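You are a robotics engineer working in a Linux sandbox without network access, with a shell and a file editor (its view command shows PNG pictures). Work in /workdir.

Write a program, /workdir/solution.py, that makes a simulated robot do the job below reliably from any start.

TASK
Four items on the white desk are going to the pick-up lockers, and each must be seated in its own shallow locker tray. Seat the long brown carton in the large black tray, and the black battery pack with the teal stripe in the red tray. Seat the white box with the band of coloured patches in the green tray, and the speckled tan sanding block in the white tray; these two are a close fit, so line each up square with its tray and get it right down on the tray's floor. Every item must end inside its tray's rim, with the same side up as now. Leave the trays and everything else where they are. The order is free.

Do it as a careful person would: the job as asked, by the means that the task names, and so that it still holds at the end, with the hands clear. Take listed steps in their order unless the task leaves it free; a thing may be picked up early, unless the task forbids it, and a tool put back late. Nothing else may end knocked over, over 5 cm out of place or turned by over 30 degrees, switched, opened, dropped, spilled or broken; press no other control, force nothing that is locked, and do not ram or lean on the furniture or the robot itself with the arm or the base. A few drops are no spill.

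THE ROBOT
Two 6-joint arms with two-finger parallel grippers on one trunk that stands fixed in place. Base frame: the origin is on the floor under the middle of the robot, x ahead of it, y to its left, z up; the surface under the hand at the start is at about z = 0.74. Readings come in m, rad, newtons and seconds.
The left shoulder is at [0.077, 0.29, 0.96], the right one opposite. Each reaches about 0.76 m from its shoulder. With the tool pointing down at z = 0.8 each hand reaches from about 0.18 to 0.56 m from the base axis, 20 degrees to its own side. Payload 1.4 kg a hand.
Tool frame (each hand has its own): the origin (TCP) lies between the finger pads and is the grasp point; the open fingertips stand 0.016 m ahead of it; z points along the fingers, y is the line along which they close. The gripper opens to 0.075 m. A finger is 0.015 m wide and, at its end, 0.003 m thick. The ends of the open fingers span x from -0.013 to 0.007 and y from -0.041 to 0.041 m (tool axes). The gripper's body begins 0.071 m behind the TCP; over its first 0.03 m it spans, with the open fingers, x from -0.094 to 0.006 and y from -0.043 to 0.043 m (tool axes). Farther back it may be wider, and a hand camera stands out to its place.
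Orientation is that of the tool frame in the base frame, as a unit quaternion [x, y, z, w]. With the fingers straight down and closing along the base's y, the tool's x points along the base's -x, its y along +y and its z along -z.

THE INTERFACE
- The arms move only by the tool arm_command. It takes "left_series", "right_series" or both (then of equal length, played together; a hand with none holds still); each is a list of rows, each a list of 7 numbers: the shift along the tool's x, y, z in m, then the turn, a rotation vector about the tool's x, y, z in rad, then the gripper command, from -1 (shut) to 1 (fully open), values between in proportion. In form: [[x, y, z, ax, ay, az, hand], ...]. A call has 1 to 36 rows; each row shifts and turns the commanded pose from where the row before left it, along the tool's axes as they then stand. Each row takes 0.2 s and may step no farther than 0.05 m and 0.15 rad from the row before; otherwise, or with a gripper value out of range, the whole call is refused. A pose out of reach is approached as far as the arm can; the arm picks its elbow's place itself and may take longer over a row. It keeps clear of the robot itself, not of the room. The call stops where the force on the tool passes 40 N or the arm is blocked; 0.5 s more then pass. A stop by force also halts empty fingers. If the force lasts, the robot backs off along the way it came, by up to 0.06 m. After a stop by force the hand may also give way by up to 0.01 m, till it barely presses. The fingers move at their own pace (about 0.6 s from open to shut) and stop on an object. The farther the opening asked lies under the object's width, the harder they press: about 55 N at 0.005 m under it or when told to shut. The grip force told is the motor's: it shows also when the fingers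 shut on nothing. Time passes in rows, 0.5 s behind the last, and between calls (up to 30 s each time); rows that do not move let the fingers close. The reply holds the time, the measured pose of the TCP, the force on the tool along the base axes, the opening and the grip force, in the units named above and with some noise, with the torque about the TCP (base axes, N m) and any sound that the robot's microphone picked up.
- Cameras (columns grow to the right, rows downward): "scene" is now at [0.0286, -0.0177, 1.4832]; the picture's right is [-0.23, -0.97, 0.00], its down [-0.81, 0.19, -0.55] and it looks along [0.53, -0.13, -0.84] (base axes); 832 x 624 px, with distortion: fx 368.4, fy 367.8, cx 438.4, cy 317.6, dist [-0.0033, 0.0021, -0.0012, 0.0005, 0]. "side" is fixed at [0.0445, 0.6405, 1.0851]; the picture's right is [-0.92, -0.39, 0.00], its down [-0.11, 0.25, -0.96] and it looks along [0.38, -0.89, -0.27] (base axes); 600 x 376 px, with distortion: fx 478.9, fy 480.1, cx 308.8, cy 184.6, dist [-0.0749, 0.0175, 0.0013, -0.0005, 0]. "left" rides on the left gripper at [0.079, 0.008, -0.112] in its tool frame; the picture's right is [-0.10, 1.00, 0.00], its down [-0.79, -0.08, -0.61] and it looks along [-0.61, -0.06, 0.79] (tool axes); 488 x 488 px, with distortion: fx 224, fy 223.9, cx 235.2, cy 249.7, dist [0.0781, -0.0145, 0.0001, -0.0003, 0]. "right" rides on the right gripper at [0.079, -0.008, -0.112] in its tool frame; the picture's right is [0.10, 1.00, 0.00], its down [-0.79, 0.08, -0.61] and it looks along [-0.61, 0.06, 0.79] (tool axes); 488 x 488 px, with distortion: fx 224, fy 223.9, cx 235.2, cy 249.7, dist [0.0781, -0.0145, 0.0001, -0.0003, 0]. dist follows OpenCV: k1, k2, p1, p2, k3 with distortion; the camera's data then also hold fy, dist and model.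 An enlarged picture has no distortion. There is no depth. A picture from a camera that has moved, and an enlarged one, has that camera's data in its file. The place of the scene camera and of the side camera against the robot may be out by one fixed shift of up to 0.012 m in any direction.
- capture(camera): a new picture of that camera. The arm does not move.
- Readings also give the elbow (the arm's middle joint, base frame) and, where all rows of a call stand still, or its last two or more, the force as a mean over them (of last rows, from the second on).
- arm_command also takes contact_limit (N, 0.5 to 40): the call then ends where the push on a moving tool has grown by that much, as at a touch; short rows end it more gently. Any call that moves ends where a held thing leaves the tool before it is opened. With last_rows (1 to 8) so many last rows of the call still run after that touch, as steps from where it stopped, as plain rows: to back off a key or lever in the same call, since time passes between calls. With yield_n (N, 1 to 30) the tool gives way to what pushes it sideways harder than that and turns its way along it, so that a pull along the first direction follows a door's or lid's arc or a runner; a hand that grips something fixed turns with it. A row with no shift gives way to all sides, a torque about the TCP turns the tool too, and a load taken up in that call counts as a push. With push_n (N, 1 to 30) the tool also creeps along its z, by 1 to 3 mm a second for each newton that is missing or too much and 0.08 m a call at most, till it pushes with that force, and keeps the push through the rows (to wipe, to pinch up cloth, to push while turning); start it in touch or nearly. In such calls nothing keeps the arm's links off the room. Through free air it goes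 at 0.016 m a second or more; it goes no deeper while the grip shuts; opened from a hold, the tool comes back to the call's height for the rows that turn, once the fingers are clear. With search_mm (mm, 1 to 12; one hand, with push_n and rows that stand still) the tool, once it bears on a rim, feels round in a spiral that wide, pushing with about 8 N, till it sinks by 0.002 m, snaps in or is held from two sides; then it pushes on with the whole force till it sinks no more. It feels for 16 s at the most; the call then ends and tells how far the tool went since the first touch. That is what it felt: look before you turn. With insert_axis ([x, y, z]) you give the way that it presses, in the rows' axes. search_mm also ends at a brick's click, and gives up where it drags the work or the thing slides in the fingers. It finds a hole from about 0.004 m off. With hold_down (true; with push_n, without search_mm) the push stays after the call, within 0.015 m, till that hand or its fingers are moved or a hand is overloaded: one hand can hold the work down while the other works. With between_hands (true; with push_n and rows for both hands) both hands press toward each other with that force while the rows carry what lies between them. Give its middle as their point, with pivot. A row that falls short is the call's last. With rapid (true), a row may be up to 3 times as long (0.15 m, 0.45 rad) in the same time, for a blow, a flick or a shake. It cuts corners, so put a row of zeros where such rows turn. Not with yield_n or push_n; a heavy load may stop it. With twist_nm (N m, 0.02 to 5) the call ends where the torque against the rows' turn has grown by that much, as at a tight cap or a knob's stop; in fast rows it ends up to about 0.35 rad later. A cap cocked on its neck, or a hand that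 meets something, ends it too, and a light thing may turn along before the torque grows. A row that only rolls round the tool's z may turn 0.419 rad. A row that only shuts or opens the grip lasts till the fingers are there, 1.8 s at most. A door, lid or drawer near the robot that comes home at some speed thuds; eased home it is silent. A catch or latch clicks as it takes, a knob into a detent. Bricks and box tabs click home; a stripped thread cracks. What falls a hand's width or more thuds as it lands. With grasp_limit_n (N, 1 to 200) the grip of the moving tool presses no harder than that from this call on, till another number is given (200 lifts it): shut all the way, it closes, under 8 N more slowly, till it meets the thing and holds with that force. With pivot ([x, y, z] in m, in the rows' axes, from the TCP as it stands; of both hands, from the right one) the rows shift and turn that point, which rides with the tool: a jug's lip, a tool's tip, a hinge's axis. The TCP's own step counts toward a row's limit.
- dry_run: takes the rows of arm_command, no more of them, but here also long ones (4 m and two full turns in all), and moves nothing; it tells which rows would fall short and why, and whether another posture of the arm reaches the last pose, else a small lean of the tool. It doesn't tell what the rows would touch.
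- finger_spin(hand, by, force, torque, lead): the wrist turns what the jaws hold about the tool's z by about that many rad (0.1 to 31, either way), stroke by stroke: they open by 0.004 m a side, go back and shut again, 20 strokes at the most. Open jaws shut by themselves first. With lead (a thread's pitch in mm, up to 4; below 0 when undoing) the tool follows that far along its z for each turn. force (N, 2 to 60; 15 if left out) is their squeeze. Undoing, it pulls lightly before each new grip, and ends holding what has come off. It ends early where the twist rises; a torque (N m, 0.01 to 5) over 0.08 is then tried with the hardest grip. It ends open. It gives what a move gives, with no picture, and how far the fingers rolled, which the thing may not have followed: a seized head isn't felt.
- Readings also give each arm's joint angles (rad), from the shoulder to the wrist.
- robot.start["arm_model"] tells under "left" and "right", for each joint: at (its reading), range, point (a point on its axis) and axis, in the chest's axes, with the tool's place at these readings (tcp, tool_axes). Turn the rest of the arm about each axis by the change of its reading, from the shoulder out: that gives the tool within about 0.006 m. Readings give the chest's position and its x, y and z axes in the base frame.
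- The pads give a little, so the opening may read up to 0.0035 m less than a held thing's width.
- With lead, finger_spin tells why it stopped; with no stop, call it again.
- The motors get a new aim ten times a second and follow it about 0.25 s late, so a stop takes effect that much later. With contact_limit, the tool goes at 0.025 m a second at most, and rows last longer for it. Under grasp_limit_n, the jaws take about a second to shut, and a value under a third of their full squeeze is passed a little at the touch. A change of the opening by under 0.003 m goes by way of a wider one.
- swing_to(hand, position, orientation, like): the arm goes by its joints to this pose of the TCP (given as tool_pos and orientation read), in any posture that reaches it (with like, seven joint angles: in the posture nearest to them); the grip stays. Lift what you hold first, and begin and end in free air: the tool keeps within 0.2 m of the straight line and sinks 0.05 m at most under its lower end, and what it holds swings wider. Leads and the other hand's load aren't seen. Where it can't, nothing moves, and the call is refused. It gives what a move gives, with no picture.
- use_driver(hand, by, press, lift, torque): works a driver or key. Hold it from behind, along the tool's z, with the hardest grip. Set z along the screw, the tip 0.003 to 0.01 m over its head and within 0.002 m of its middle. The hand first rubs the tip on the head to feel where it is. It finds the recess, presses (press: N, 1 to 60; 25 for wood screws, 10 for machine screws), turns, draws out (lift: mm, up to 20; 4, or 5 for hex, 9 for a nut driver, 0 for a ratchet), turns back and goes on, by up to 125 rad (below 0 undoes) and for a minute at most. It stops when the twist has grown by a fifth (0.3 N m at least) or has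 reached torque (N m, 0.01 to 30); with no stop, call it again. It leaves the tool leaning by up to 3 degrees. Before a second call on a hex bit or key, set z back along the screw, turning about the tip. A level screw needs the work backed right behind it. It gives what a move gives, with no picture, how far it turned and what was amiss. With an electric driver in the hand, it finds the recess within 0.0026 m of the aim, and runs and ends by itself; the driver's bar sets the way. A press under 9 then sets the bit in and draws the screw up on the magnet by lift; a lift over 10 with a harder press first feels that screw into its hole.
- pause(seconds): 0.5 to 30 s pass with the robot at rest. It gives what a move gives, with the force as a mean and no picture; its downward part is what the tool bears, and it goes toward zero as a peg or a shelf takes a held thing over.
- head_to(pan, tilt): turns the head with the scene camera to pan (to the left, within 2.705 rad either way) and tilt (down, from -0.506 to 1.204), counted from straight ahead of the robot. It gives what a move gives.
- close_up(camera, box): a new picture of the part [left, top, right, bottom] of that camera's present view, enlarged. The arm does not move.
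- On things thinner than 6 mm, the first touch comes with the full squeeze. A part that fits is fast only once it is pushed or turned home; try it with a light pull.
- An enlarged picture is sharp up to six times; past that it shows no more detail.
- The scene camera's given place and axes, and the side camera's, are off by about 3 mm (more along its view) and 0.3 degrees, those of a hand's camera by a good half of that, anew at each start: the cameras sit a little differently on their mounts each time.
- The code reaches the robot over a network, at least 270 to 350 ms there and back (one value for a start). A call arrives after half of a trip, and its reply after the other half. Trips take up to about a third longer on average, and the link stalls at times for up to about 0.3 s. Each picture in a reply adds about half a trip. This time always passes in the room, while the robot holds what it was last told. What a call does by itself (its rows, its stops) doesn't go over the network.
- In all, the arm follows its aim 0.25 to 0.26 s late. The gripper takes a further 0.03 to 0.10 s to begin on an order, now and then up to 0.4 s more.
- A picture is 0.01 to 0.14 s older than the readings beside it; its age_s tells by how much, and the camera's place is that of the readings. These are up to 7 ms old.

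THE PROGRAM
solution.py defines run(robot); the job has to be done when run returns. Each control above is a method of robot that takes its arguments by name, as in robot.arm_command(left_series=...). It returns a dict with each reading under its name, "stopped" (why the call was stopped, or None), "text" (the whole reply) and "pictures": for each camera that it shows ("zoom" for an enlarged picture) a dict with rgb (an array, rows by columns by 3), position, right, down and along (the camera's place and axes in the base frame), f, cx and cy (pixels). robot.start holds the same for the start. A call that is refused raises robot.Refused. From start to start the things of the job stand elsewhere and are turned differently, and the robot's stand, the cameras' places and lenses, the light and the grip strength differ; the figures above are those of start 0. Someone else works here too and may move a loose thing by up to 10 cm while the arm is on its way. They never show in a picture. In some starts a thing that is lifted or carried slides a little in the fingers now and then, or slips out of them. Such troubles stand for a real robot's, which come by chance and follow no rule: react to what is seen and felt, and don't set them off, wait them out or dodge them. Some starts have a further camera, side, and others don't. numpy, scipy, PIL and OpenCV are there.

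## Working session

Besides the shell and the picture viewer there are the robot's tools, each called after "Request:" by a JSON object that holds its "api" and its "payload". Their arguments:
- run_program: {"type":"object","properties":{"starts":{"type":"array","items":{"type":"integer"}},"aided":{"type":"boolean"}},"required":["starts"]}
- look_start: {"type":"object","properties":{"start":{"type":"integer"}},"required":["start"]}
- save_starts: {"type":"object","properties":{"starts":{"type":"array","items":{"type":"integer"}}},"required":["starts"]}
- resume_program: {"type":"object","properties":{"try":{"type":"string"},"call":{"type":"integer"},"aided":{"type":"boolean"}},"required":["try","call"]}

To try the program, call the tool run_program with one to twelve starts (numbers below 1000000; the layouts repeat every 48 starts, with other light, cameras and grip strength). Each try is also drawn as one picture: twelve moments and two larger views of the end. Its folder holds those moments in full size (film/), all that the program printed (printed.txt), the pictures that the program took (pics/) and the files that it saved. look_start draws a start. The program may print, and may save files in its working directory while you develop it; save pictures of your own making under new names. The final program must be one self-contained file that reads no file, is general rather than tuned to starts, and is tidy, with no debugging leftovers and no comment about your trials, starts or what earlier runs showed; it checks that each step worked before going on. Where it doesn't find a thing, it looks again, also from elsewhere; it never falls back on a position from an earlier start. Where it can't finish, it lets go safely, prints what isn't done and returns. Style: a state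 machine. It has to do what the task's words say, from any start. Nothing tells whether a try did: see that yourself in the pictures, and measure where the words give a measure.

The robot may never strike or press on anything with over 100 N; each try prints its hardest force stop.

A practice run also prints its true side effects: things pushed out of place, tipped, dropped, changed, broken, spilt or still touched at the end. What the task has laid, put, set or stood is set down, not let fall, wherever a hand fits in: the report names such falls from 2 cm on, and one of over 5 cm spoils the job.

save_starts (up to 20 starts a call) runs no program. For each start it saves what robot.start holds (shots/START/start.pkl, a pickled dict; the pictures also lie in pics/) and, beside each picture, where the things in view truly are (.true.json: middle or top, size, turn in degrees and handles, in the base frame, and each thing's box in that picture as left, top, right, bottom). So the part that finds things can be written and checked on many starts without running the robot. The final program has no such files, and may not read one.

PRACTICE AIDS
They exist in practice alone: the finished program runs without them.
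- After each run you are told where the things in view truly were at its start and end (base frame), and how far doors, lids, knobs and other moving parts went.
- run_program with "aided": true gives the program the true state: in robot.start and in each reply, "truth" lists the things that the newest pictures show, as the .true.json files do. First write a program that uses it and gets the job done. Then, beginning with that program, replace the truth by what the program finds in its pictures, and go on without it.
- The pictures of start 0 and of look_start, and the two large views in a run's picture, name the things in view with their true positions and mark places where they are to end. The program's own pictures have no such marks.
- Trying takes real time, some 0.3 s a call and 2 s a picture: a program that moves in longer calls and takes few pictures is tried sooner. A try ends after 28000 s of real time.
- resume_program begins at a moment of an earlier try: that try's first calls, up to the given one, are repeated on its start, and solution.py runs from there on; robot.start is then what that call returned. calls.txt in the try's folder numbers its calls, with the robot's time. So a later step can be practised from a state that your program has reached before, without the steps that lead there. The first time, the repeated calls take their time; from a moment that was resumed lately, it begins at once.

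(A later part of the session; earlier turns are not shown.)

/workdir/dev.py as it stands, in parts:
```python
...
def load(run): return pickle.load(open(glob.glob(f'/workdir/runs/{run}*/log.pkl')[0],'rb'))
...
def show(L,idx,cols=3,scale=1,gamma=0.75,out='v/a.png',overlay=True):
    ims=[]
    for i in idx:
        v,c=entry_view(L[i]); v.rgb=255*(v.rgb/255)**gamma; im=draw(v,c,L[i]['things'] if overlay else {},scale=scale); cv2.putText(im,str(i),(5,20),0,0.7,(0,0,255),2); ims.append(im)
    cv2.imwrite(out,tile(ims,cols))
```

```bash
cd /workdir && python -c "
from dev import *
L=load('011_start19'); show(L,[54,55,56,57,58,59,60,47,50],3,0.8)
"; cat src/b_vision.py
```

```text
# ---------------------------------------------------------------- pictures and edge models

class View:
    """An enlarged picture with its camera; the camera's x, y, z are right, down and along.
    mount is the camera's pose on what carries it."""

    def __init__(self, picture, mount=None):
        self.mount = pose() if mount is None else mount
        self.rgb = np.ascontiguousarray(picture["rgb"]).astype(np.float32)
        self.smooth = cv2.GaussianBlur(self.rgb, (0, 0), 0.8)
        self.focal = float(picture["f"])
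        self.centre = np.array([picture["cx"], picture["cy"]], float)
        axes = np.column_stack([picture["right"], picture["down"], picture["along"]])
        self.camera = pose(picture["position"], Rotation.from_matrix(axes).as_matrix())
        self.hidden = np.zeros(self.rgb.shape[:2], np.uint8)
        self._colours = {}

    def project(self, points, camera=None):
        camera = self.camera if camera is None else camera
        local = (np.asarray(points) - camera[:3, 3]) @ camera[:3, :3]
        return self.centre + self.focal * local[..., :2] / np.maximum(local[..., 2:], 1e-3)

    def shows(self, pixels, border=3):
        height, width = self.hidden.shape
        u, v = np.rint(pixels).astype(int).T
        inside = (u >= border) & (u < width - border) & (v >= border) & (v < height - border)
        return inside & (self.hidden[np.clip(v, 0, height - 1), np.clip(u, 0, width - 1)] == 0)

    def colour(self, name):
        """How much each pixel looks like the named thing, from 0 to 1."""
        if not self._colours:
            self._colours = colour_maps(cv2.GaussianBlur(self.rgb, (0, 0), 1.5))
        return self._colours[name]


def ramp(values, low, high):
    return np.clip((values - low) / (high - low), 0, 1).astype(np.float32)


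def colour_maps(rgb):
    """Colour likelihoods.  The light's tint is taken, for each brightness, from the pale pixels."""
    top = rgb.max(axis=2)
    pale = rgb.min(axis=2) > 0.72 * top
    levels, tints = [], []
    for level in range(60, 256, 15):
        band = rgb[::2, ::2][(pale & (np.abs(top - level) < 12))[::2, ::2]]
        if len(band) > 150:
            levels.append(level)
            tints.append(np.median(band / band.max(axis=1, keepdims=True), axis=0))
    if levels:
        rgb = rgb / np.dstack([np.interp(top, levels, channel) for channel in np.transpose(tints)])
    red, green, blue = np.moveaxis(rgb.astype(np.float32), 2, 0)
    top = rgb.max(axis=2) + 8
    vivid = 1 - (rgb.min(axis=2) + 8) / top
    warmth = (red - blue) / top
    yellowish = ramp((green - blue) / (np.abs(red - blue) + 3), 0.15, 0.3) * ramp(red - green, -4, 2)
    white = ramp(vivid, 0.3, 0.15) * ramp(top, 50, 80) * ramp(red - blue, 30, 15)
    teal = ramp((np.minimum(green, blue * 1.25) - red) / top, 0.1, 0.25) * ramp((green - blue) / top, -0.1, 0)
    return {
        "carton": yellowish * ramp(warmth, 0.25, 0.4),
        "sanding block": yellowish * ramp(red - blue, 5, 14) * ramp(top, 90, 140),
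        "battery": np.maximum(ramp(top, 200, 140) * ramp(vivid, 0.45, 0.3), teal),
        "white box": white,
        "black tray": ramp(top, 85, 55) * ramp(vivid, 0.5, 0.35),
        "red tray": ramp((red - np.maximum(green, blue)) / top, 0.4, 0.55),
        "green tray": ramp((green - np.maximum(red, blue)) / top, 0.15, 0.3),
        "white tray": white,
        "teal": teal,
    }


def sample(image, pixels):
    grid = np.asarray(pixels, np.float32).reshape(-1, pixels.shape[-2], 2)
    values = cv2.remap(image, grid, None, cv2.INTER_LINEAR, borderMode=cv2.BORDER_REPLICATE)
    return values.reshape(pixels.shape[:-1] + image.shape[2:])


class EdgeModel:
    """Short pieces of a thing's edges, about the middle of its underside."""
    PIECE = 0.007

    def __init__(self, shape):
        half, height = np.array(shape.size[:2]) / 2, shape.size[2]
        walls = []
        for axis, sign in itertools.product((0, 1), (-1, 1)):
            out = sign * np.eye(3)[axis]
            walls.append((out * half[axis], np.eye(3)[1 - axis] * (half[1 - axis] - shape.corner - 0.001), out))
        if shape.corner > 0.005:
            for angle in np.radians(np.arange(22.5, 360, 45)):
                out = np.array([np.cos(angle), np.sin(angle), 0])
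                centre = np.sign(out) * np.r_[half - shape.corner, 0]
                walls.append((centre + out * shape.corner * 0.98, np.cross(UP, out) * shape.corner * 0.35, out))
        edges = []
        for foot, reach, out in walls:
            edges.append((foot + UP * height, reach, UP, out, shape.upper, True))
            edges.append((foot, reach, -UP, out, shape.lower, True))
            edges += [(foot + UP * z, reach, out, out, 0.0, False) for z in shape.lines]
            if shape.hollow:
                edges.append((foot - out * TRAY_WALL + UP * height, reach, UP, -out, shape.upper, False))
        if not shape.hollow:
            for x, y in itertools.product((-1, 1), repeat=2):
                edges.append(((x * half[0], y * half[1], height / 2), UP * (height / 2 - shape.upper - 0.001),
                              (x, 0, 0), (0, y, 0), shape.corner, True))
        rows = []
        for middle, reach, *rest in edges:
            count = max(1, round(2 * np.linalg.norm(reach) / self.PIECE))
            rows += [np.hstack([middle + reach * ((2 * k + 1) / count - 1), reach / count, *rest])
                     for k in range(count)]
        self.point, self.half_piece, self.face_a, self.face_b, self.radius, outer = np.split(
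            np.array(rows), [3, 6, 9, 12, 13], axis=1)
        self.distinct = outer[:, 0] * shape.distinct
        grid = np.array(list(itertools.product(np.linspace(-0.8, 0.8, 7), np.linspace(-0.75, 0.75, 5))))
        self.face = np.c_[grid * half, np.full(len(grid), TRAY_FLOOR if shape.hollow else height)]

    def seen_from(self, eye):
        """Which pieces face the eye, where their rounded edges appear, how crisp they are,
        and how surely the thing's colour ends at them."""
        sight = unit(eye - self.point)
        a = np.sum(sight * self.face_a, axis=1, keepdims=True)
        b = np.sum(sight * self.face_b, axis=1, keepdims=True)
        crease = (a > 0) & (b > 0)
        normal = unit(np.where(crease, self.face_a + self.face_b, np.abs(b) * self.face_a + np.abs(a) * self.face_b))
        points = self.point + self.radius * (normal - self.face_a - self.face_b)
        crisp = np.where(crease, 1 / (1 + (self.radius / 0.002) ** 2), 1.0)
        return (np.maximum(a, b) > 0.06)[:, 0], points, crisp[:, 0], self.distinct * ~crease[:, 0]


MODELS = {name: EdgeModel(shape) for name, shape in SHAPES.items()}


def solids(name):
    """The boxes (low corner, high corner) that make up a thing."""
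    length, width, height = SHAPES[name].size
    x, y, w = length / 2, width / 2, TRAY_WALL
    if not SHAPES[name].hollow:
        return [((-x, -y, 0), (x, y, height))]
    return [((-x, -y, 0), (w - x, y, height)), ((x - w, -y, 0), (x, y, height)),
            ((-x, -y, 0), (x, w - y, height)), ((-x, y - w, 0), (x, y, height))]


def covered(points, eye, things):
    """Which points lie behind one of the things (name: pose), seen from the eye."""
    result = np.zeros(len(points), bool)
    for name, frame in things.items():
        local = inverse(frame)
        start, end = apply(local, points), apply(local, eye)
        way = np.where(np.abs(end - start) < 1e-9, 1e-9, end - start)
        grow = 0.0 if SHAPES[name].hollow else 0.0008
        for low, high in solids(name):
            a, b = (np.array(low) - grow - start) / way, (np.array(high) + grow - start) / way
            near, far = np.minimum(a, b).max(axis=1), np.maximum(a, b).min(axis=1)
            result |= (near < far) & (far > 0) & (near < 1)
    return result


class Pieces:
    """The edge pieces of some things (name: pose) that a view shows, and the picture's edges beside them."""

    def __init__(self, view, camera, things, occluders):
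        parts = []
        everything = {**occluders, **things}
        for index, (name, frame) in enumerate(things.items()):
            model = MODELS[name]
            keep, points, crisp, distinct = model.seen_from(apply(inverse(frame), camera[:3, 3]))
            world = apply(frame, points)
            first, last = (view.project(apply(frame, points + s * model.half_piece), camera) for s in (-1, 1))
            keep &= view.shows(first) & view.shows(last) & (np.linalg.norm(last - first, axis=1) > 2)
            keep &= (world - camera[:3, 3]) @ camera[:3, 2] > 0.02
            if keep.any():
                keep &= ~covered(world, camera[:3, 3], without(everything, name))
            normal = unit(last - first) @ np.array([[0.0, 1.0], [-1.0, 0.0]])
            middle = view.project(apply(frame, UP * SHAPES[name].size[2] / 2), camera)
            normal *= np.where(np.sum(normal * (first - middle), axis=1, keepdims=True) < 0, -1, 1)
            parts.append([part[keep] for part in (np.full(len(keep), index), points, world, crisp, distinct,
                                                  (last - first) / 2, normal)])
        (self.owner, self.points, self.world, self.crisp, self.distinct,
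         self.tangent, self.normal) = map(np.concatenate, zip(*parts))
        self.pixels = view.project(self.world, camera)
        self.view, self.names = view, list(things)
        self.places = self.strength = None

    def __len__(self):
        return len(self.points)

    def search(self, reach):
        """Finds the edges within reach pixels across each piece: their places and strengths."""
        across = np.arange(-reach - 4, reach + 5, dtype=float)
        along = np.linspace(-1, 1, 7)
        grid = (self.pixels[:, None, None] + along[:, None, None] * self.tangent[:, None, None]
                + across[:, None] * self.normal[:, None, None])
        profile = sample(self.view.smooth, grid).mean(axis=1)
        slope = (profile[:, 2:] - profile[:, :-2]) / 2
        size = np.sqrt(np.mean(slope ** 2, axis=2))
        sharp = np.sqrt(np.mean((slope[:, 3:-3] - (slope[:, :-6] + slope[:, 6:]) / 2) ** 2, axis=2))
        before, here, after = size[:, 2:-4], size[:, 3:-3], size[:, 4:-2]
        contrast = np.minimum(here, sharp) * ((here > before) & (here >= after))
        strength = contrast ** 2 / (contrast ** 2 + 1.0) * (0.55 + 0.45 * contrast / (contrast + 8))
        for index in np.unique(self.owner[self.distinct > 0]):
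            own = self.owner == index
            colour = sample(self.view.colour(self.names[index]), grid[own, 3])
            ends_here = ramp(colour[:, 1:-7] - colour[:, 7:-1], 0.0, 0.5)
            strength[own] *= 1 - self.distinct[own, None] * (1 - ends_here)
        places = across[4:-4] + np.clip((after - before) / (2 * (2 * here - before - after) + 1e-6), -0.5, 0.5)
        best = np.argsort(-strength, axis=1)[:, :10]
        self.places = np.take_along_axis(places, best, 1)
        self.strength = np.take_along_axis(strength, best, 1)

    def slopes(self, world, camera, origin):
        """Pixels that each piece moves across itself for a nudge of its thing about the origin."""
        local = apply(inverse(camera), world)
        depth = local[:, 2:]
        slope = np.c_[self.normal, -np.sum(self.normal * local[:, :2] / depth, axis=1)]
        slope = slope * self.view.focal / depth @ camera[:3, :3].T
        return np.c_[slope, np.cross(world - origin, slope)]


@dataclass
class Guess:
    """A pose to be refined, with the pose expected beforehand and its spread."""
    pose: np.ndarray
    spread: np.ndarray
    prior: np.ndarray = None

    def __post_init__(self):
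        if self.prior is None:
            self.prior = self.pose


FIXED = spread(1e-6, 1e-4)
GLARE = 240    # pixels this bright have lost their colour


def best_step(pieces, slopes, deviation):
    """An annealed random search for the nudge that puts the most pieces on strong edges."""
    random = np.random.default_rng(0)
    typical = np.sqrt(np.mean((slopes * deviation) ** 2) * 6)
    reach = int(np.clip(3 * typical, 6, 50))
    pieces.search(reach)
    ticks = np.arange(-reach - 2, reach + 2.25, 0.5)
    steps = random.normal(size=(2500, 6)) * deviation
    steps[0] = 0
    rows = np.arange(len(pieces))
    for width in np.geomspace(max(1.5, typical / 4), 1.1, 5):
        nearness = np.exp(-0.5 * ((ticks[:, None] - pieces.places[:, None]) / width) ** 2)
        table = ((pieces.strength[:, None] ** 2 * nearness).max(axis=2) * pieces.crisp[:, None]).astype(np.float32)
        table[:, [0, -1]] = 0
        columns = np.clip((steps @ slopes.T - ticks[0]) * 2 + 0.5, 0, len(ticks) - 1).astype(int)
        score = table[rows, columns].mean(axis=1) - 0.002 * np.sum((steps / deviation) ** 2, axis=1)
        parents = steps[np.argsort(-score)[:50]]
        firmness = slopes.T @ slopes / len(pieces) / (0.5 * width) ** 2 + np.diag(4 / deviation ** 2)
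        scatter = np.linalg.inv(np.linalg.cholesky(firmness))
        steps = np.vstack([parents, np.repeat(parents, 24, axis=0) + random.normal(size=(1200, 6)) @ scatter])
    return parents[0]


def seek_thing(view, camera, name, frame, deviation, occluders):
    pieces = Pieces(view, camera, {name: frame}, occluders)
    if len(pieces) < 6:
        return frame
    return nudged(frame, best_step(pieces, pieces.slopes(pieces.world, camera, frame[:3, 3]), deviation))


def seek_carrier(view, carrier, deviation, things, occluders):
    camera = carrier @ view.mount
    pieces = Pieces(view, camera, things, occluders)
    if len(pieces) < 6:
        return carrier
    return nudged(carrier, best_step(pieces, -pieces.slopes(pieces.world, camera, carrier[:3, 3]), deviation))


def fit_edges(view, carrier, guesses, occluders, widths=(1.6, 1.0)):
    """Refines the guesses for the camera's carrier and the things together, in place, until the things'
    edges lie on those of the picture.  widths: the blur (pixels) allowed in each round."""
    unknowns = [carrier] + list(guesses.values())
    stiffness = np.concatenate([1 / guess.spread ** 2 for guess in unknowns])
    for width in widths:
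        things = {name: guess.pose for name, guess in guesses.items()}
        pieces = Pieces(view, carrier.pose @ view.mount, things, occluders)
        if not len(pieces):
            return
        pieces.search(int(2.5 * width + 2))
        for _ in range(4):
            camera = carrier.pose @ view.mount
            frames = np.array([guess.pose for guess in unknowns[1:]])[pieces.owner]
            world = np.einsum("nij,nj->ni", frames[:, :3, :3], pieces.points) + frames[:, :3, 3]
            moved = np.sum((view.project(world, camera) - pieces.pixels) * pieces.normal, axis=1)
            misses = pieces.places - moved[:, None]
            odds = pieces.strength ** 2 * np.exp(-0.5 * (misses / width) ** 2)
            total = odds.sum(axis=1) + 1e-12
            weight = pieces.crisp * total / (total + 0.08) / (width ** 2 + 0.5)
            rows = np.zeros((len(pieces), len(unknowns), 6))
            rows[:, 0] = -pieces.slopes(world, camera, carrier.pose[:3, 3])
            rows[np.arange(len(pieces)), pieces.owner + 1] = pieces.slopes(world, camera, frames[:, :3, 3])
            rows = rows.reshape(len(pieces), -1)
            pull = stiffness * np.concatenate([offset(guess.prior, guess.pose) for guess in unknowns])
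            pull += rows.T @ (weight * (odds * misses).sum(axis=1) / total)
            steps = np.linalg.solve(np.diag(stiffness) + rows.T @ (rows * weight[:, None]), pull)
            for guess, step in zip(unknowns, steps.reshape(-1, 6)):
                guess.pose = nudged(guess.pose, step)


@dataclass
class Match:
    """How well a thing fits a picture: the shares of its edges and of its colour that are found,
    and how many of its edge pieces are in sight."""
    edges: float
    colour: float
    count: float

    @property
    def score(self):
        return self.edges * min(1.0, 0.4 + self.colour)


def match(view, camera, name, frame, occluders):
    pieces = Pieces(view, camera, {name: frame}, occluders)
    if len(pieces) < 4:
        return Match(0.0, 0.0, 0.0)
    pieces.search(4)
    found = (pieces.strength * np.exp(-0.5 * (pieces.places / 1.3) ** 2)).max(axis=1)
    world = apply(frame, MODELS[name].face)
    pixels = view.project(world, camera)
    free = view.shows(pixels) & ~covered(world, camera[:3, 3], without(occluders, name))
    free &= sample(view.smooth, pixels)[:, :2].min(axis=1) < GLARE
    filled = any(TRAY_OF.get(item) == name and np.linalg.norm((place - frame)[:2, 3]) < 0.03
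                 for item, place in occluders.items())
    colour = sample(view.colour(name), pixels[free]).mean() if free.sum() > 4 and not filled else 1.0
    return Match(float(np.average(found, weights=pieces.crisp)), float(colour), float(pieces.crisp.sum()))


def settle_on_edges(view, carrier, name, frame, deviation, occluders):
    """The best pose of one thing near the given one, and how well it fits."""
    camera = carrier @ view.mount
    guess = Guess(seek_thing(view, camera, name, frame, deviation, occluders), 2 * deviation, frame)
    fit_edges(view, Guess(carrier, FIXED), {name: guess}, occluders)
    return guess.pose, match(view, camera, name, guess.pose, occluders)


def level_spread(shift, turn_degrees):
    return spread((shift, shift, 1e-6), (1e-4, 1e-4, turn_degrees))


def fill_hull(mask, pixels):
    cv2.fillConvexPoly(mask, cv2.convexHull(np.rint(np.clip(pixels, -5000, 5000)).astype(np.int32)), 1)
```

View /workdir/v/a.png

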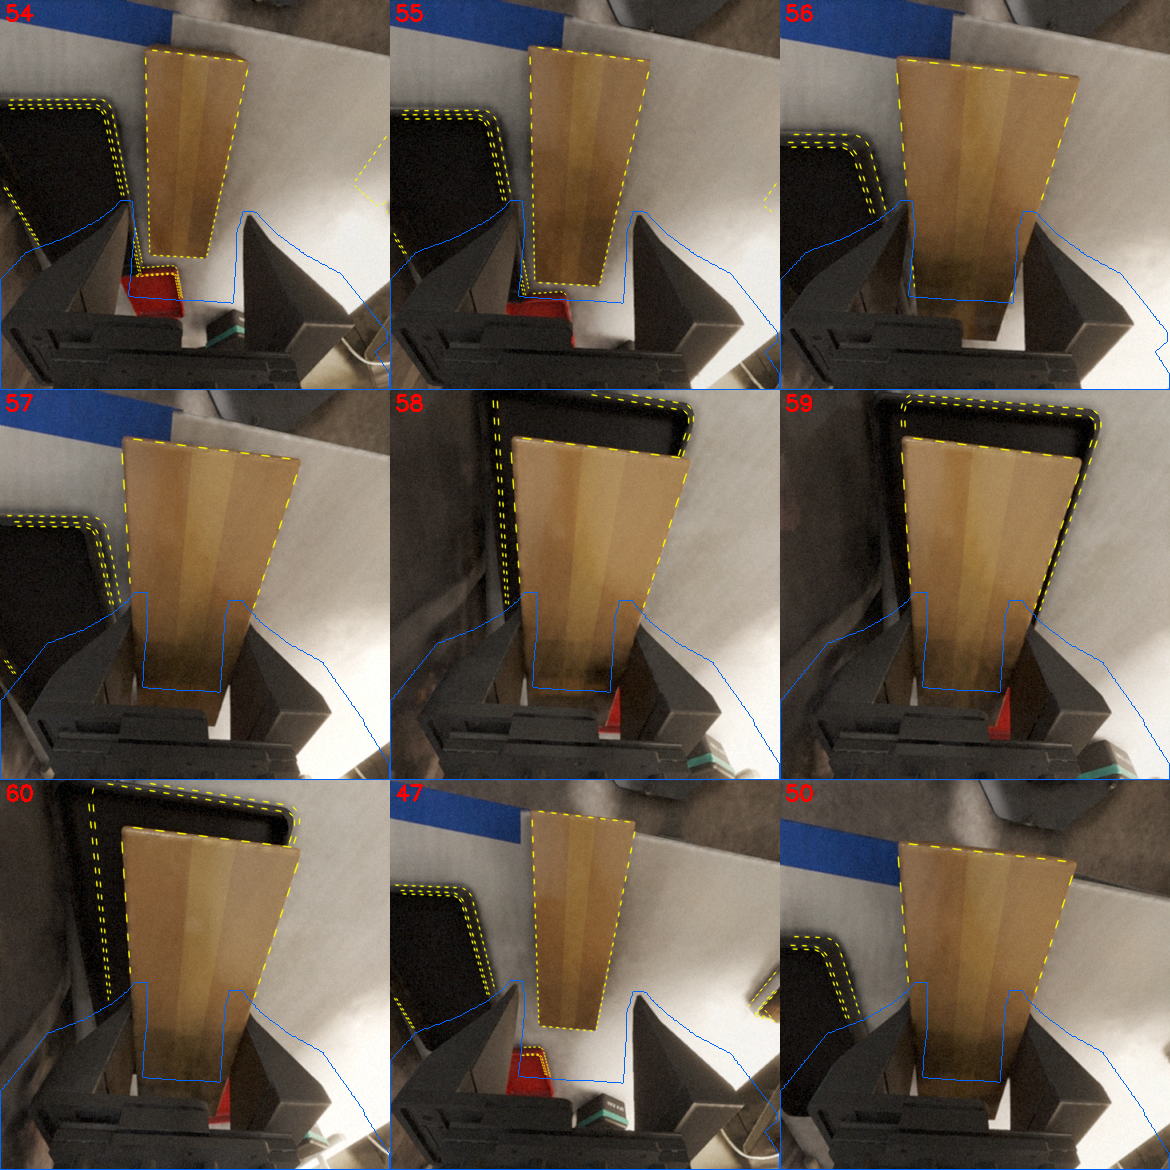

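```bash
cd /workdir && grep -v ' mv ' runs/011_start19/out.txt | cut -c1-230 | awk '/^\[52[0-9] /{f=1} f{print; n++} n>70{exit}'
```

```text
[525 t=908] choose 
   plan sanding block left lean 0 along 42 z 31 skew 7 spare 78 cost 12.5 
[525 t=908] approach sanding block
   look#93 q=0.48 err [-3.3  1.9  0.5]mm [-2.5 -1.4  2.3]d sack:0.76/46 whay:0.77/35 whox:0.06/50 MISSING {'white box'}
      lag [-0.1 -3.1 -3.5] F [-4.5, 3.4, -0.1] w 0.075 | in tray [-4.   3.9  8.7] yaw 0.1 h [7.5 6.5 2.9 1.9] true-mine [ 1.4 -1.1 -4.7]
[529 t=920] withdraw sanding block
[533 t=926] survey 
   search#94 reay:0.66 blay:0.38 caon:0.74 bary:0.70 sack:0.62 whay:0.75 whox:0.43
   search#95 reay:0.64 blay:0.41 caon:0.69 bary:0.69 sack:0.64 whay:0.72 whox:0.41
   search#96 reay:0.67 blay:0.40 caon:0.74 bary:0.69 sack:0.55 whay:0.76 whox:0.38
   seated ['battery'] unseen ['green tray'] hard {'white box'}
[544 t=945] choose 
   plan sanding block left lean 0 along 42 z 31 skew 7 spare 78 cost 13.7 
[544 t=945] approach sanding block
   look#97 q=0.49 err [-3.   0.5  0.5]mm [-2.5 -1.4  2.5]d sack:0.77/46 whay:0.63/11 whox:0.22/51
      lag [-0.9 -2.5 -3.9] F [-3.8, 1.7, -0.2] w 0.075 | in tray [-4.3  3.3  9.5] yaw 0.4 h [8.5 7.7 3.4 2.6] true-mine [ 1.6 -0.5 -5.5]
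   plan sanding block left lean 0 along 42 z 31 skew 7 spare 76 cost 16.0 
[549 t=960] descend sanding block
   look#98 q=0.50 err [-4.5 -0.1  2.2]mm [-2.8 -1.5  2.6]d sack:0.74/46 whay:0.39/9 whox:0.25/31
      lag [-4.1 -0.9 -6.9] F [-0.4, -0.6, 1.0] w 0.075 | in tray [-4.4  3.1  9.3] yaw 0.5 h [8.5 7.6 3.  2.1] true-mine [ 1.6 -0.3 -5.3]
   look#99 q=0.53 err [-6.1 -0.9  3.1]mm [-2.3 -1.9  2.8]d sack:0.71/40 whox:0.27/17
      lag [-3.9 -1.1 -6.4] F [-1.1, -0.5, 1.6] w 0.075 | in tray [-4.6  2.5  9.3] yaw 0.2 h [8.9 7.8 2.7 1.6] true-mine [ 1.7  0.3 -5.2]
[556 t=970] grasp sanding block
   width 0.0634 35.3
[558 t=973] lift sanding block
   look#100 q=0.40 err [ 0.7 -7.  -6.6]mm [-4.  -2.3  2.8]d whay:0.52/27 whox:0.35/21
      lag [ 1.5 -4.1  7.2] F [-0.4, -0.2, -1.8] w 0.0634 hold [42.2 -0.  29.9] d [ 2.2 -0.  -1.1]mm [1.7 6.3 6.3]d | in tray [ 2.6 -5.8 14.2] yaw 1.5 h [ 9.1  5.3 15.1 11.3] true-mine [-2.7  7.9  7.9]
[561 t=976] carry sanding block
[565 t=984] align sanding block
   look#101 q=0.20 err [ 0.7 -7.  -6.6]mm [-4.  -2.3  2.8]d whox:0.24/25
      lag [-4.3 -4.  -3. ] F [-4.3, 2.5, 0.1] w 0.0622 hold [42.7  0.2 30.8] d [0.5 0.3 0.9]mm [-1.3 -3.6 -2.7]d | in tray [ 0.4 -1.9 67.2] yaw 2.8 h [65.8 66.6 59.9 60.7] true-mine [-2.2  8.1  4.8]
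   look#102 q=0.44 err [  5.5  -3.7 -13.9]mm [-6.1 -2.8  2.9]d whay:0.67/25 whox:0.10/10
      lag [-2.1 -2.7 -1.5] F [1.8, -0.5, 1.4] w 0.0622 hold [42.7  0.3 30.7] d [ 0.   0.1 -0.1]mm [-0.1  0.2  0. ]d | in tray [ 4.8  2.3 18.1] yaw -0.1 h [14.4 12.  16.2 13.9] true-mine [-7.5  5.1 13.9]
   look#103 q=0.45 err [ 17.3  -1.5 -21.5]mm [-7.4 -4.   2.6]d whay:0.67/25 whox:0.13/9
      lag [-3.2 -3.3 -2.2] F [-4.4, 2.8, 0.6] w 0.0622 hold [42.7  0.2 30.8] d [ 0.  -0.1  0.1]mm [-0.1 -0.1 -0.1]d | in tray [12.2  2.2 18.1] yaw -0.1 h [13.4 12.4 15.7 14.7] true-mine [-19.9   2.6  20.9]
   look#104 q=0.36 err [ 17.4  -2.1 -20.9]mm [-7.4 -3.9  2.7]d whay:0.81/14 whox:0.02/13
      lag [-1.4 -2.2  5.9] F [2.6, -1.6, -2.2] w 0.0622 hold [42.8  0.3 30.7] d [ 0.   0.1 -0.1]mm [-0.   0.1  0. ]d | in tray [-1.1 -0.4 27.6] yaw -0.0 h [23.8 23.9 23.3 23.4] true-mine [-19.9   2.5  19.4]
[581 t=1003] tuck_in sanding block
   look#105 q=0.43 err [ 19.9  -5.5 -13.7]mm [-3.9 -4.1  2.2]d whay:0.60/27 whox:0.29/20
      lag [-3.7 -0.6 -3.4] F [-3.8, 1.2, 1.0] w 0.0622 hold [42.7  0.6 30.6] d [-0.1  0.3 -0.1]mm [-0.3 -0.   0.1]d | in tray [-1.6 -1.8 22.8] yaw -0.2 h [23.8 28.   9.7 13.9] true-mine [-23.3   4.9  11.3]
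   look#106 q=0.45 err [ 18.5  -5.6 -13.3]mm [-3.9 -4.   2.3]d whay:0.83/13 whox:0.25/14
      lag [-0.6 -4.6  7.6] F [0.7, -0.1, -2.8] w 0.0614 hold [41.1 -1.5 24.8] d [-1.5 -2.2 -5.8]mm [ 1.5 -0.5 -1.7]d | in tray [ 1.3  0.7 19.6] yaw 1.7 h [23.7 22.5  8.7  7.5] true-mine [-22.3   4.1   2.5]
[592 t=1018] lower sanding block
   look#107 q=0.40 err [ 18.6  -5.4 -12.6]mm [-3.9 -3.9  2.2]d whay:0.77/15 whox:0.01/9
      lag [-1.9 -2.7 -4.3] F [6.0, -2.1, 0.9] w 0.0614 hold [47.4 -3.2 19.3] d [ 6.3 -1.6 -5.5]mm [ 0.8  0.7 -0.3]d | in tray [-5.6  0.1 18.4] yaw 0.2 h [15.6 13.6 15.2 13.1] true-mine [-15.4   1.5  -0.4]
   look#108 q=0.48 err [ 20.2  -5.2 -11.3]mm [-3.9 -3.8  2.2]d whay:0.86/13 whox:0.25/11
      lag [  3.2  -3.8 -16.8] F [-1.8, 1.5, 5.6] w 0.0613 hold [46.  -3.8 16.9] d [-1.4 -0.6 -2.4]mm [ 0.6 -2.2 -1.4]d | in tray [-1.2  0.1 15.9] yaw 1.2 h [15.3 14.3  9.6  8.6] true-mine [-19.6   1.8  -1.9]
   look#109 q=0.51 err [  7.2  -6.6 -11. ]mm [-0.6 -3.   2.5]d whay:0.61/34 whox:0.44/11
      lag [  4.2  -4.3 -19.5] F [3.7, -0.6, 7.6] w 0.0613 hold [47.9 -4.4 15.6] d [ 1.9 -0.7 -1.3]mm [ 0.9 -4.1 -1.2]d | in tray [-16.4  -1.3  15.2] yaw 2.0 h [15.  17.2  5.2  7.5] true-mine [-4.   4.  -2.2]
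[607 t=1040] align sanding block
   look#110 q=0.43 err [-9.7 -6.4 -9.7]mm [-3.9 -3.3  2.9]d whay:0.60/30 whox:0.24/15
      lag [-1.4 -3.9  6. ] F [0.0, -0.5, -1.2] w 0.0613 hold [47.7 -1.7 23.7] d [-0.2  2.7  8.1]mm [-2.9 -0.8  0.3]d | in tray [-31.9  -3.9  34. ] yaw 1.5 h [33.3 35.5 24.4 26.7] true-mine [14.7  5.5  3.1]
   look#111 q=0.29 err [-9.7 -6.4 -9.7]mm [-3.9 -3.3  2.9]d whox:0.38/16
      lag [-1.7 -1.3 -2.3] F [-4.3, 2.2, 1.1] w 0.0613 hold [47.7 -2.1 23.5] d [-0.  -0.3 -0.2]mm [-0.1  2.3  0.5]d | in tray [ 1.   0.7 24.9] yaw -0.3 h [18.7 18.8 23.1 23.2] true-mine [13.6  3.2  3.1]
   look#112 q=0.14 err [-9.7 -6.4 -9.7]mm [-3.9 -3.3  2.9]d whox:0.20/12
      lag [-4.  -0.3 -3.6] F [0.5, -1.0, 0.7] w 0.0613 hold [48.9 -2.5 22. ] d [ 1.2 -0.4 -1.5]mm [-0.2  1.  -0.2]d | in tray [ 0.2 -0.4 27.7] yaw 0.3 h [22.5 22.6 24.8 24.9] true-mine [15.2  3.3  2.3]
[618 t=1053] tuck_in sanding block
   look#113 q=0.41 err [-0.  -8.2 -7.6]mm [-2.5 -2.8  2.7]d whay:0.62/22 whox:0.12/9
      lag [ -7.4   0.7 -23.1] F [0.9, 0.0, 6.8] w 0.0613 hold [53.7 -4.3 15. ] d [ 4.8 -1.8 -7. ]mm [-0.8  4.4 -1. ]d | in tray [ 2.5 -2.1 29.9] yaw 0.8 h [27.9 29.8 22.  23.9] true-mine [ 8.7  5.5 -5.9]
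   look#114 q=0.40 err [-3.5 -8.8 -3.8]mm [-2.9 -2.6  3. ]d whay:0.66/20 whox:0.08/11
      lag [-11.3   3.7 -53.1] F [4.4, -1.6, 18.2] w 0.0613 hold [54.5 -5.5 13.4] d [ 0.9 -1.2 -1.6]mm [-0.5  0.9 -0.8]d | in tray [-1.3 -2.3 36.4] yaw 1.2 h [38.3 37.9 26.9 26.5] true-mine [ 14.8   6.  -11.3]
   look#115 q=0.04 err [-3.5 -8.8 -3.8]mm [-2.9 -2.6  3. ]d whox:0.05/12
      lag [-14.1   9.  -82.5] F [2.1, -0.9, 26.6] w 0.0613 hold [54.5 -6.  12.7] d [-0.1 -0.5 -0.7]mm [-1.1  1.9 -0.8]d | in tray [-0.9 -0.1 35.4] yaw 1.0 h [36.7 37.4 25.5 26.1] true-mine [ 17.5   5.1 -10.3]
   look#116 q=0.38 err [  1.7 -10.2  -4.9]mm [-2.3 -2.6  3.1]d whay:0.56/28 whox:0.05/10
      lag [-18.5  10.2 -84.8] F [0.8, -0.1, 27.9] w 0.0613 hold [53.9 -6.2 12.7] d [-0.6 -0.2  0. ]mm [-1.2  1.9 -0.8]d | in tray [ 5.6  0.1 33.6] yaw 0.9 h [34.1 36.4 22.9 25.2] true-mine [14.   7.2 -7.6]
[641 t=1086] lower sanding block
   look#117 q=0.44 err [  5.9 -10.5  -5.5]mm [-3.5 -3.4  2.7]d whay:0.89/11 whox:0.24/14
      lag [-23.8  10.9 -78.5] F [4.6, -0.5, 29.0] w 0.0613 hold [54.2 -6.2 11.6] d [ 0.2 -0.  -1.1]mm [-0.9  0.3  0.2]d | in tray [ 4.4  3.1 24.2] yaw -0.6 h [18.  18.3 22.1 22.4] true-mine [16.2  5.8 -3.2]
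   look#118 q=0.52 err [  7.  -10.6  -3.8]mm [-3.4 -4.8  2.6]d whay:0.89/14 whox:0.37/17
      lag [-26.9   8.6 -84.5] F [3.4, 0.3, 29.5] w 0.0613 hold [54.3 -6.5 11.3] d [ 0.1 -0.2 -0.3]mm [-0.6  0.3 -0.1]d | in tray [ 4.5  3.3 23.8] yaw -0.4 h [16.9 18.2 21.3 22.7] true-mine [17.2  6.9 -1.8]
   look#119 q=0.46 err [  5.6 -10.4  -1.7]mm [-3.7 -4.6  2.8]d whay:0.94/13 whox:0.10/11
```

```bash
cd /workdir && python -c "
from dev import *
L=load('011_start19'); show(L,[43,97,100,101,102,103],3,0.8)
"; ls -la --time-style=full-iso runs/011_start*/out.txt runs/011_start*/solution.py runs/009_start*/out.txt runs/009_start0/solution.py | awk '{print $6,$7,$9}'; nproc
```

```text
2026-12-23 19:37:40.556563045 runs/009_start0/out.txt
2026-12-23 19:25:23.060089534 runs/009_start0/solution.py
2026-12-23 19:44:45.440578575 runs/009_start12/out.txt
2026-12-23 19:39:47.268567677 runs/009_start3/out.txt
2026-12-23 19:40:54.396570130 runs/009_start5/out.txt
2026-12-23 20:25:09.072667156 runs/011_start10/out.txt
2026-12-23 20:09:56.323570035 runs/011_start10/solution.py
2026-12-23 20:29:06.800675845 runs/011_start11/out.txt
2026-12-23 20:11:34.759165638 runs/011_start11/solution.py
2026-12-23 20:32:43.052683749 runs/011_start16/out.txt
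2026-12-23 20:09:57.302517427 runs/011_start16/solution.py
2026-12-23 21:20:04.396787598 runs/011_start19/out.txt
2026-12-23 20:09:57.546684113 runs/011_start19/solution.py
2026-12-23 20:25:50.440668668 runs/011_start7/out.txt
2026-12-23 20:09:57.623389028 runs/011_start7/solution.py
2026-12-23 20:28:32.292674584 runs/011_start8/out.txt
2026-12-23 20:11:34.153152254 runs/011_start8/solution.py
2
```

View /workdir/v/a.png

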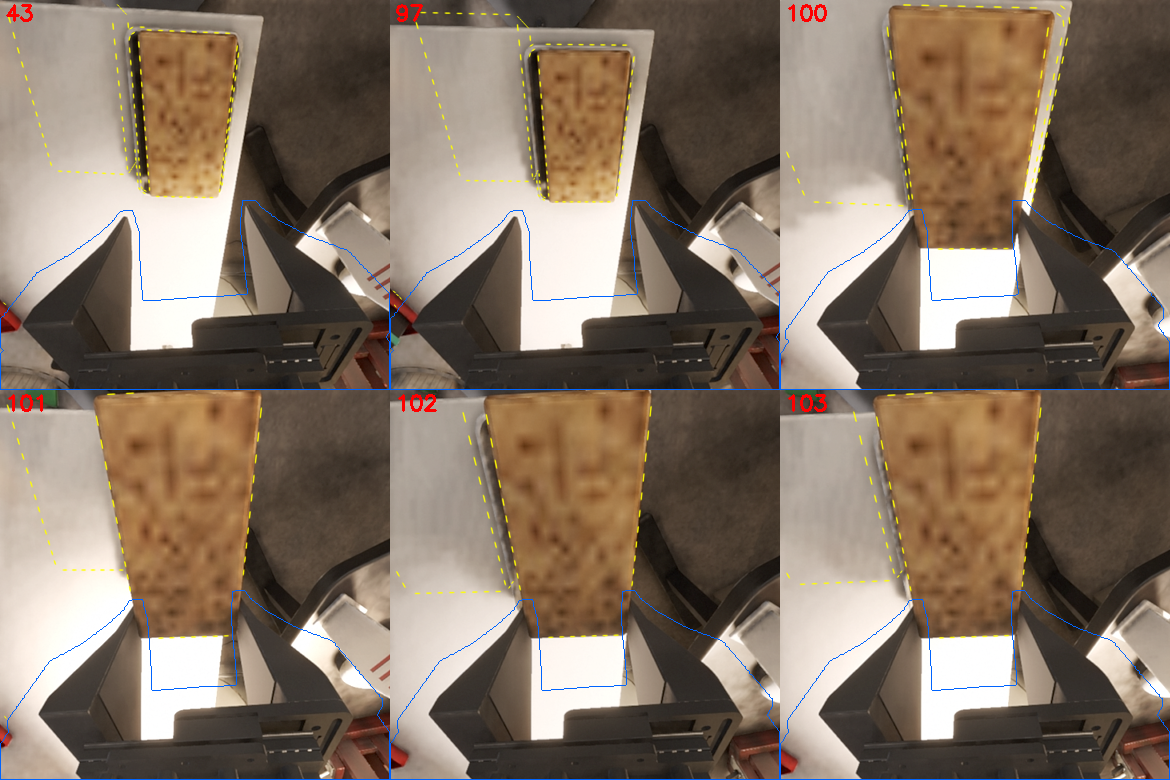

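```bash
cd /workdir && cat > s2.py <<'EOF'
import re,glob,sys,collections,numpy as np,pickle
D=collections.defaultdict(list)
for f in sorted(glob.glob('runs/0*_start*/out.txt')):
    if int(f[5:8])<int(sys.argv[1]) or f[5:16] in('011_start19','011_start16'): continue
    prev=''
    for l in open(f):
        if l.startswith('['): prev=l
        if 'search#' in l and 'survey' in prev:
            for k,v in re.findall(r'(\w{4}):([\d.]+)',l): D[k].append(float(v))
for k,v in D.items(): print(k,len(v),np.percentile(v,[0,2,10,50,90]).round(2))
F=collections.defaultdict(list)
for f in sorted(glob.glob('runs/0*_start*/moves.pkl')):
    if int(f[5:8])<int(sys.argv[1]) or f[5:16] in('011_start19',): continue
    for m in pickle.load(open(f,'rb')): F[m['held']].append(m['F'])
for k,v in F.items(): print(k,np.percentile(v,[0,1,10,50,90,99,100],axis=0).T.round(1))
EOF
python s2.py 7; cat t1.py | head -40; ls shots
```

```text
gray 55 [0.48 0.49 0.52 0.57 0.64]
reay 55 [0.55 0.57 0.58 0.62 0.66]
blay 55 [0.38 0.39 0.43 0.52 0.55]
caon 55 [0.6  0.65 0.68 0.72 0.77]
bary 55 [0.61 0.62 0.68 0.74 0.78]
sack 55 [0.55 0.55 0.56 0.62 0.74]
whay 55 [0.57 0.57 0.57 0.66 0.74]
whox 55 [0.57 0.65 0.69 0.79 0.84]
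False [[-12.   -8.3  -5.7  -0.2   3.5   7.2   9.8]
 [ -4.7  -4.2  -2.2   0.    2.2   3.9   4.6]
 [ -3.5  -2.9  -2.1   0.3   1.9   2.8  10.1]]
True [[-10.4  -7.7  -3.4   0.    4.    7.    9.4]
 [ -5.   -3.8  -1.8   0.1   1.8   4.4   5.7]
 [ -5.9  -5.6  -4.6  -1.9   1.    4.4   8.3]]
from dev import *
for s in (0,3,5,7,10,13):
    L=pickle.load(open(f'runs/004_start{s}/log.pkl','rb')); T=shot_truth(s)
    v=View(L[1]['pic']); t0=time.time(); c=find_desk_corner(v); print('start',s,c)
    F=OutlineFinder(v,lambda p:(p[...,0]>c[0])&(p[...,0]<c[0]+0.48)&(p[...,1]<c[1])&(p[...,1]>c[1]-0.5))
    taken=np.zeros_like(v.hidden); found={}
    for n in ('green tray','red tray','black tray','carton','battery','sanding block','white tray','white box'):
        out=[]
        for k in F.candidates(n,5,taken):
            p,m=settle_on_edges(v,v.camera,n,k,level_spread(.004,2),found)
            out.append((m,perr(p,T[n]) if n in T else np.zeros(4),p))
        b=max(out,key=lambda o:o[0].score); found[n]=b[2]; fill_hull(taken,v.project(corners_of(n,b[2])))
        print('  ',n.ljust(14),b[1],' | '.join(f"{m.edges:.2f} {m.colour:.2f} {'*' if np.abs(e-b[1]).max()<1 else ' '}" for m,e,p in out))
    print(time.time()-t0)
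0
1
10
11
12
13
14
15
16
17
18
19
2
3
4
5
6
7
8
9
```

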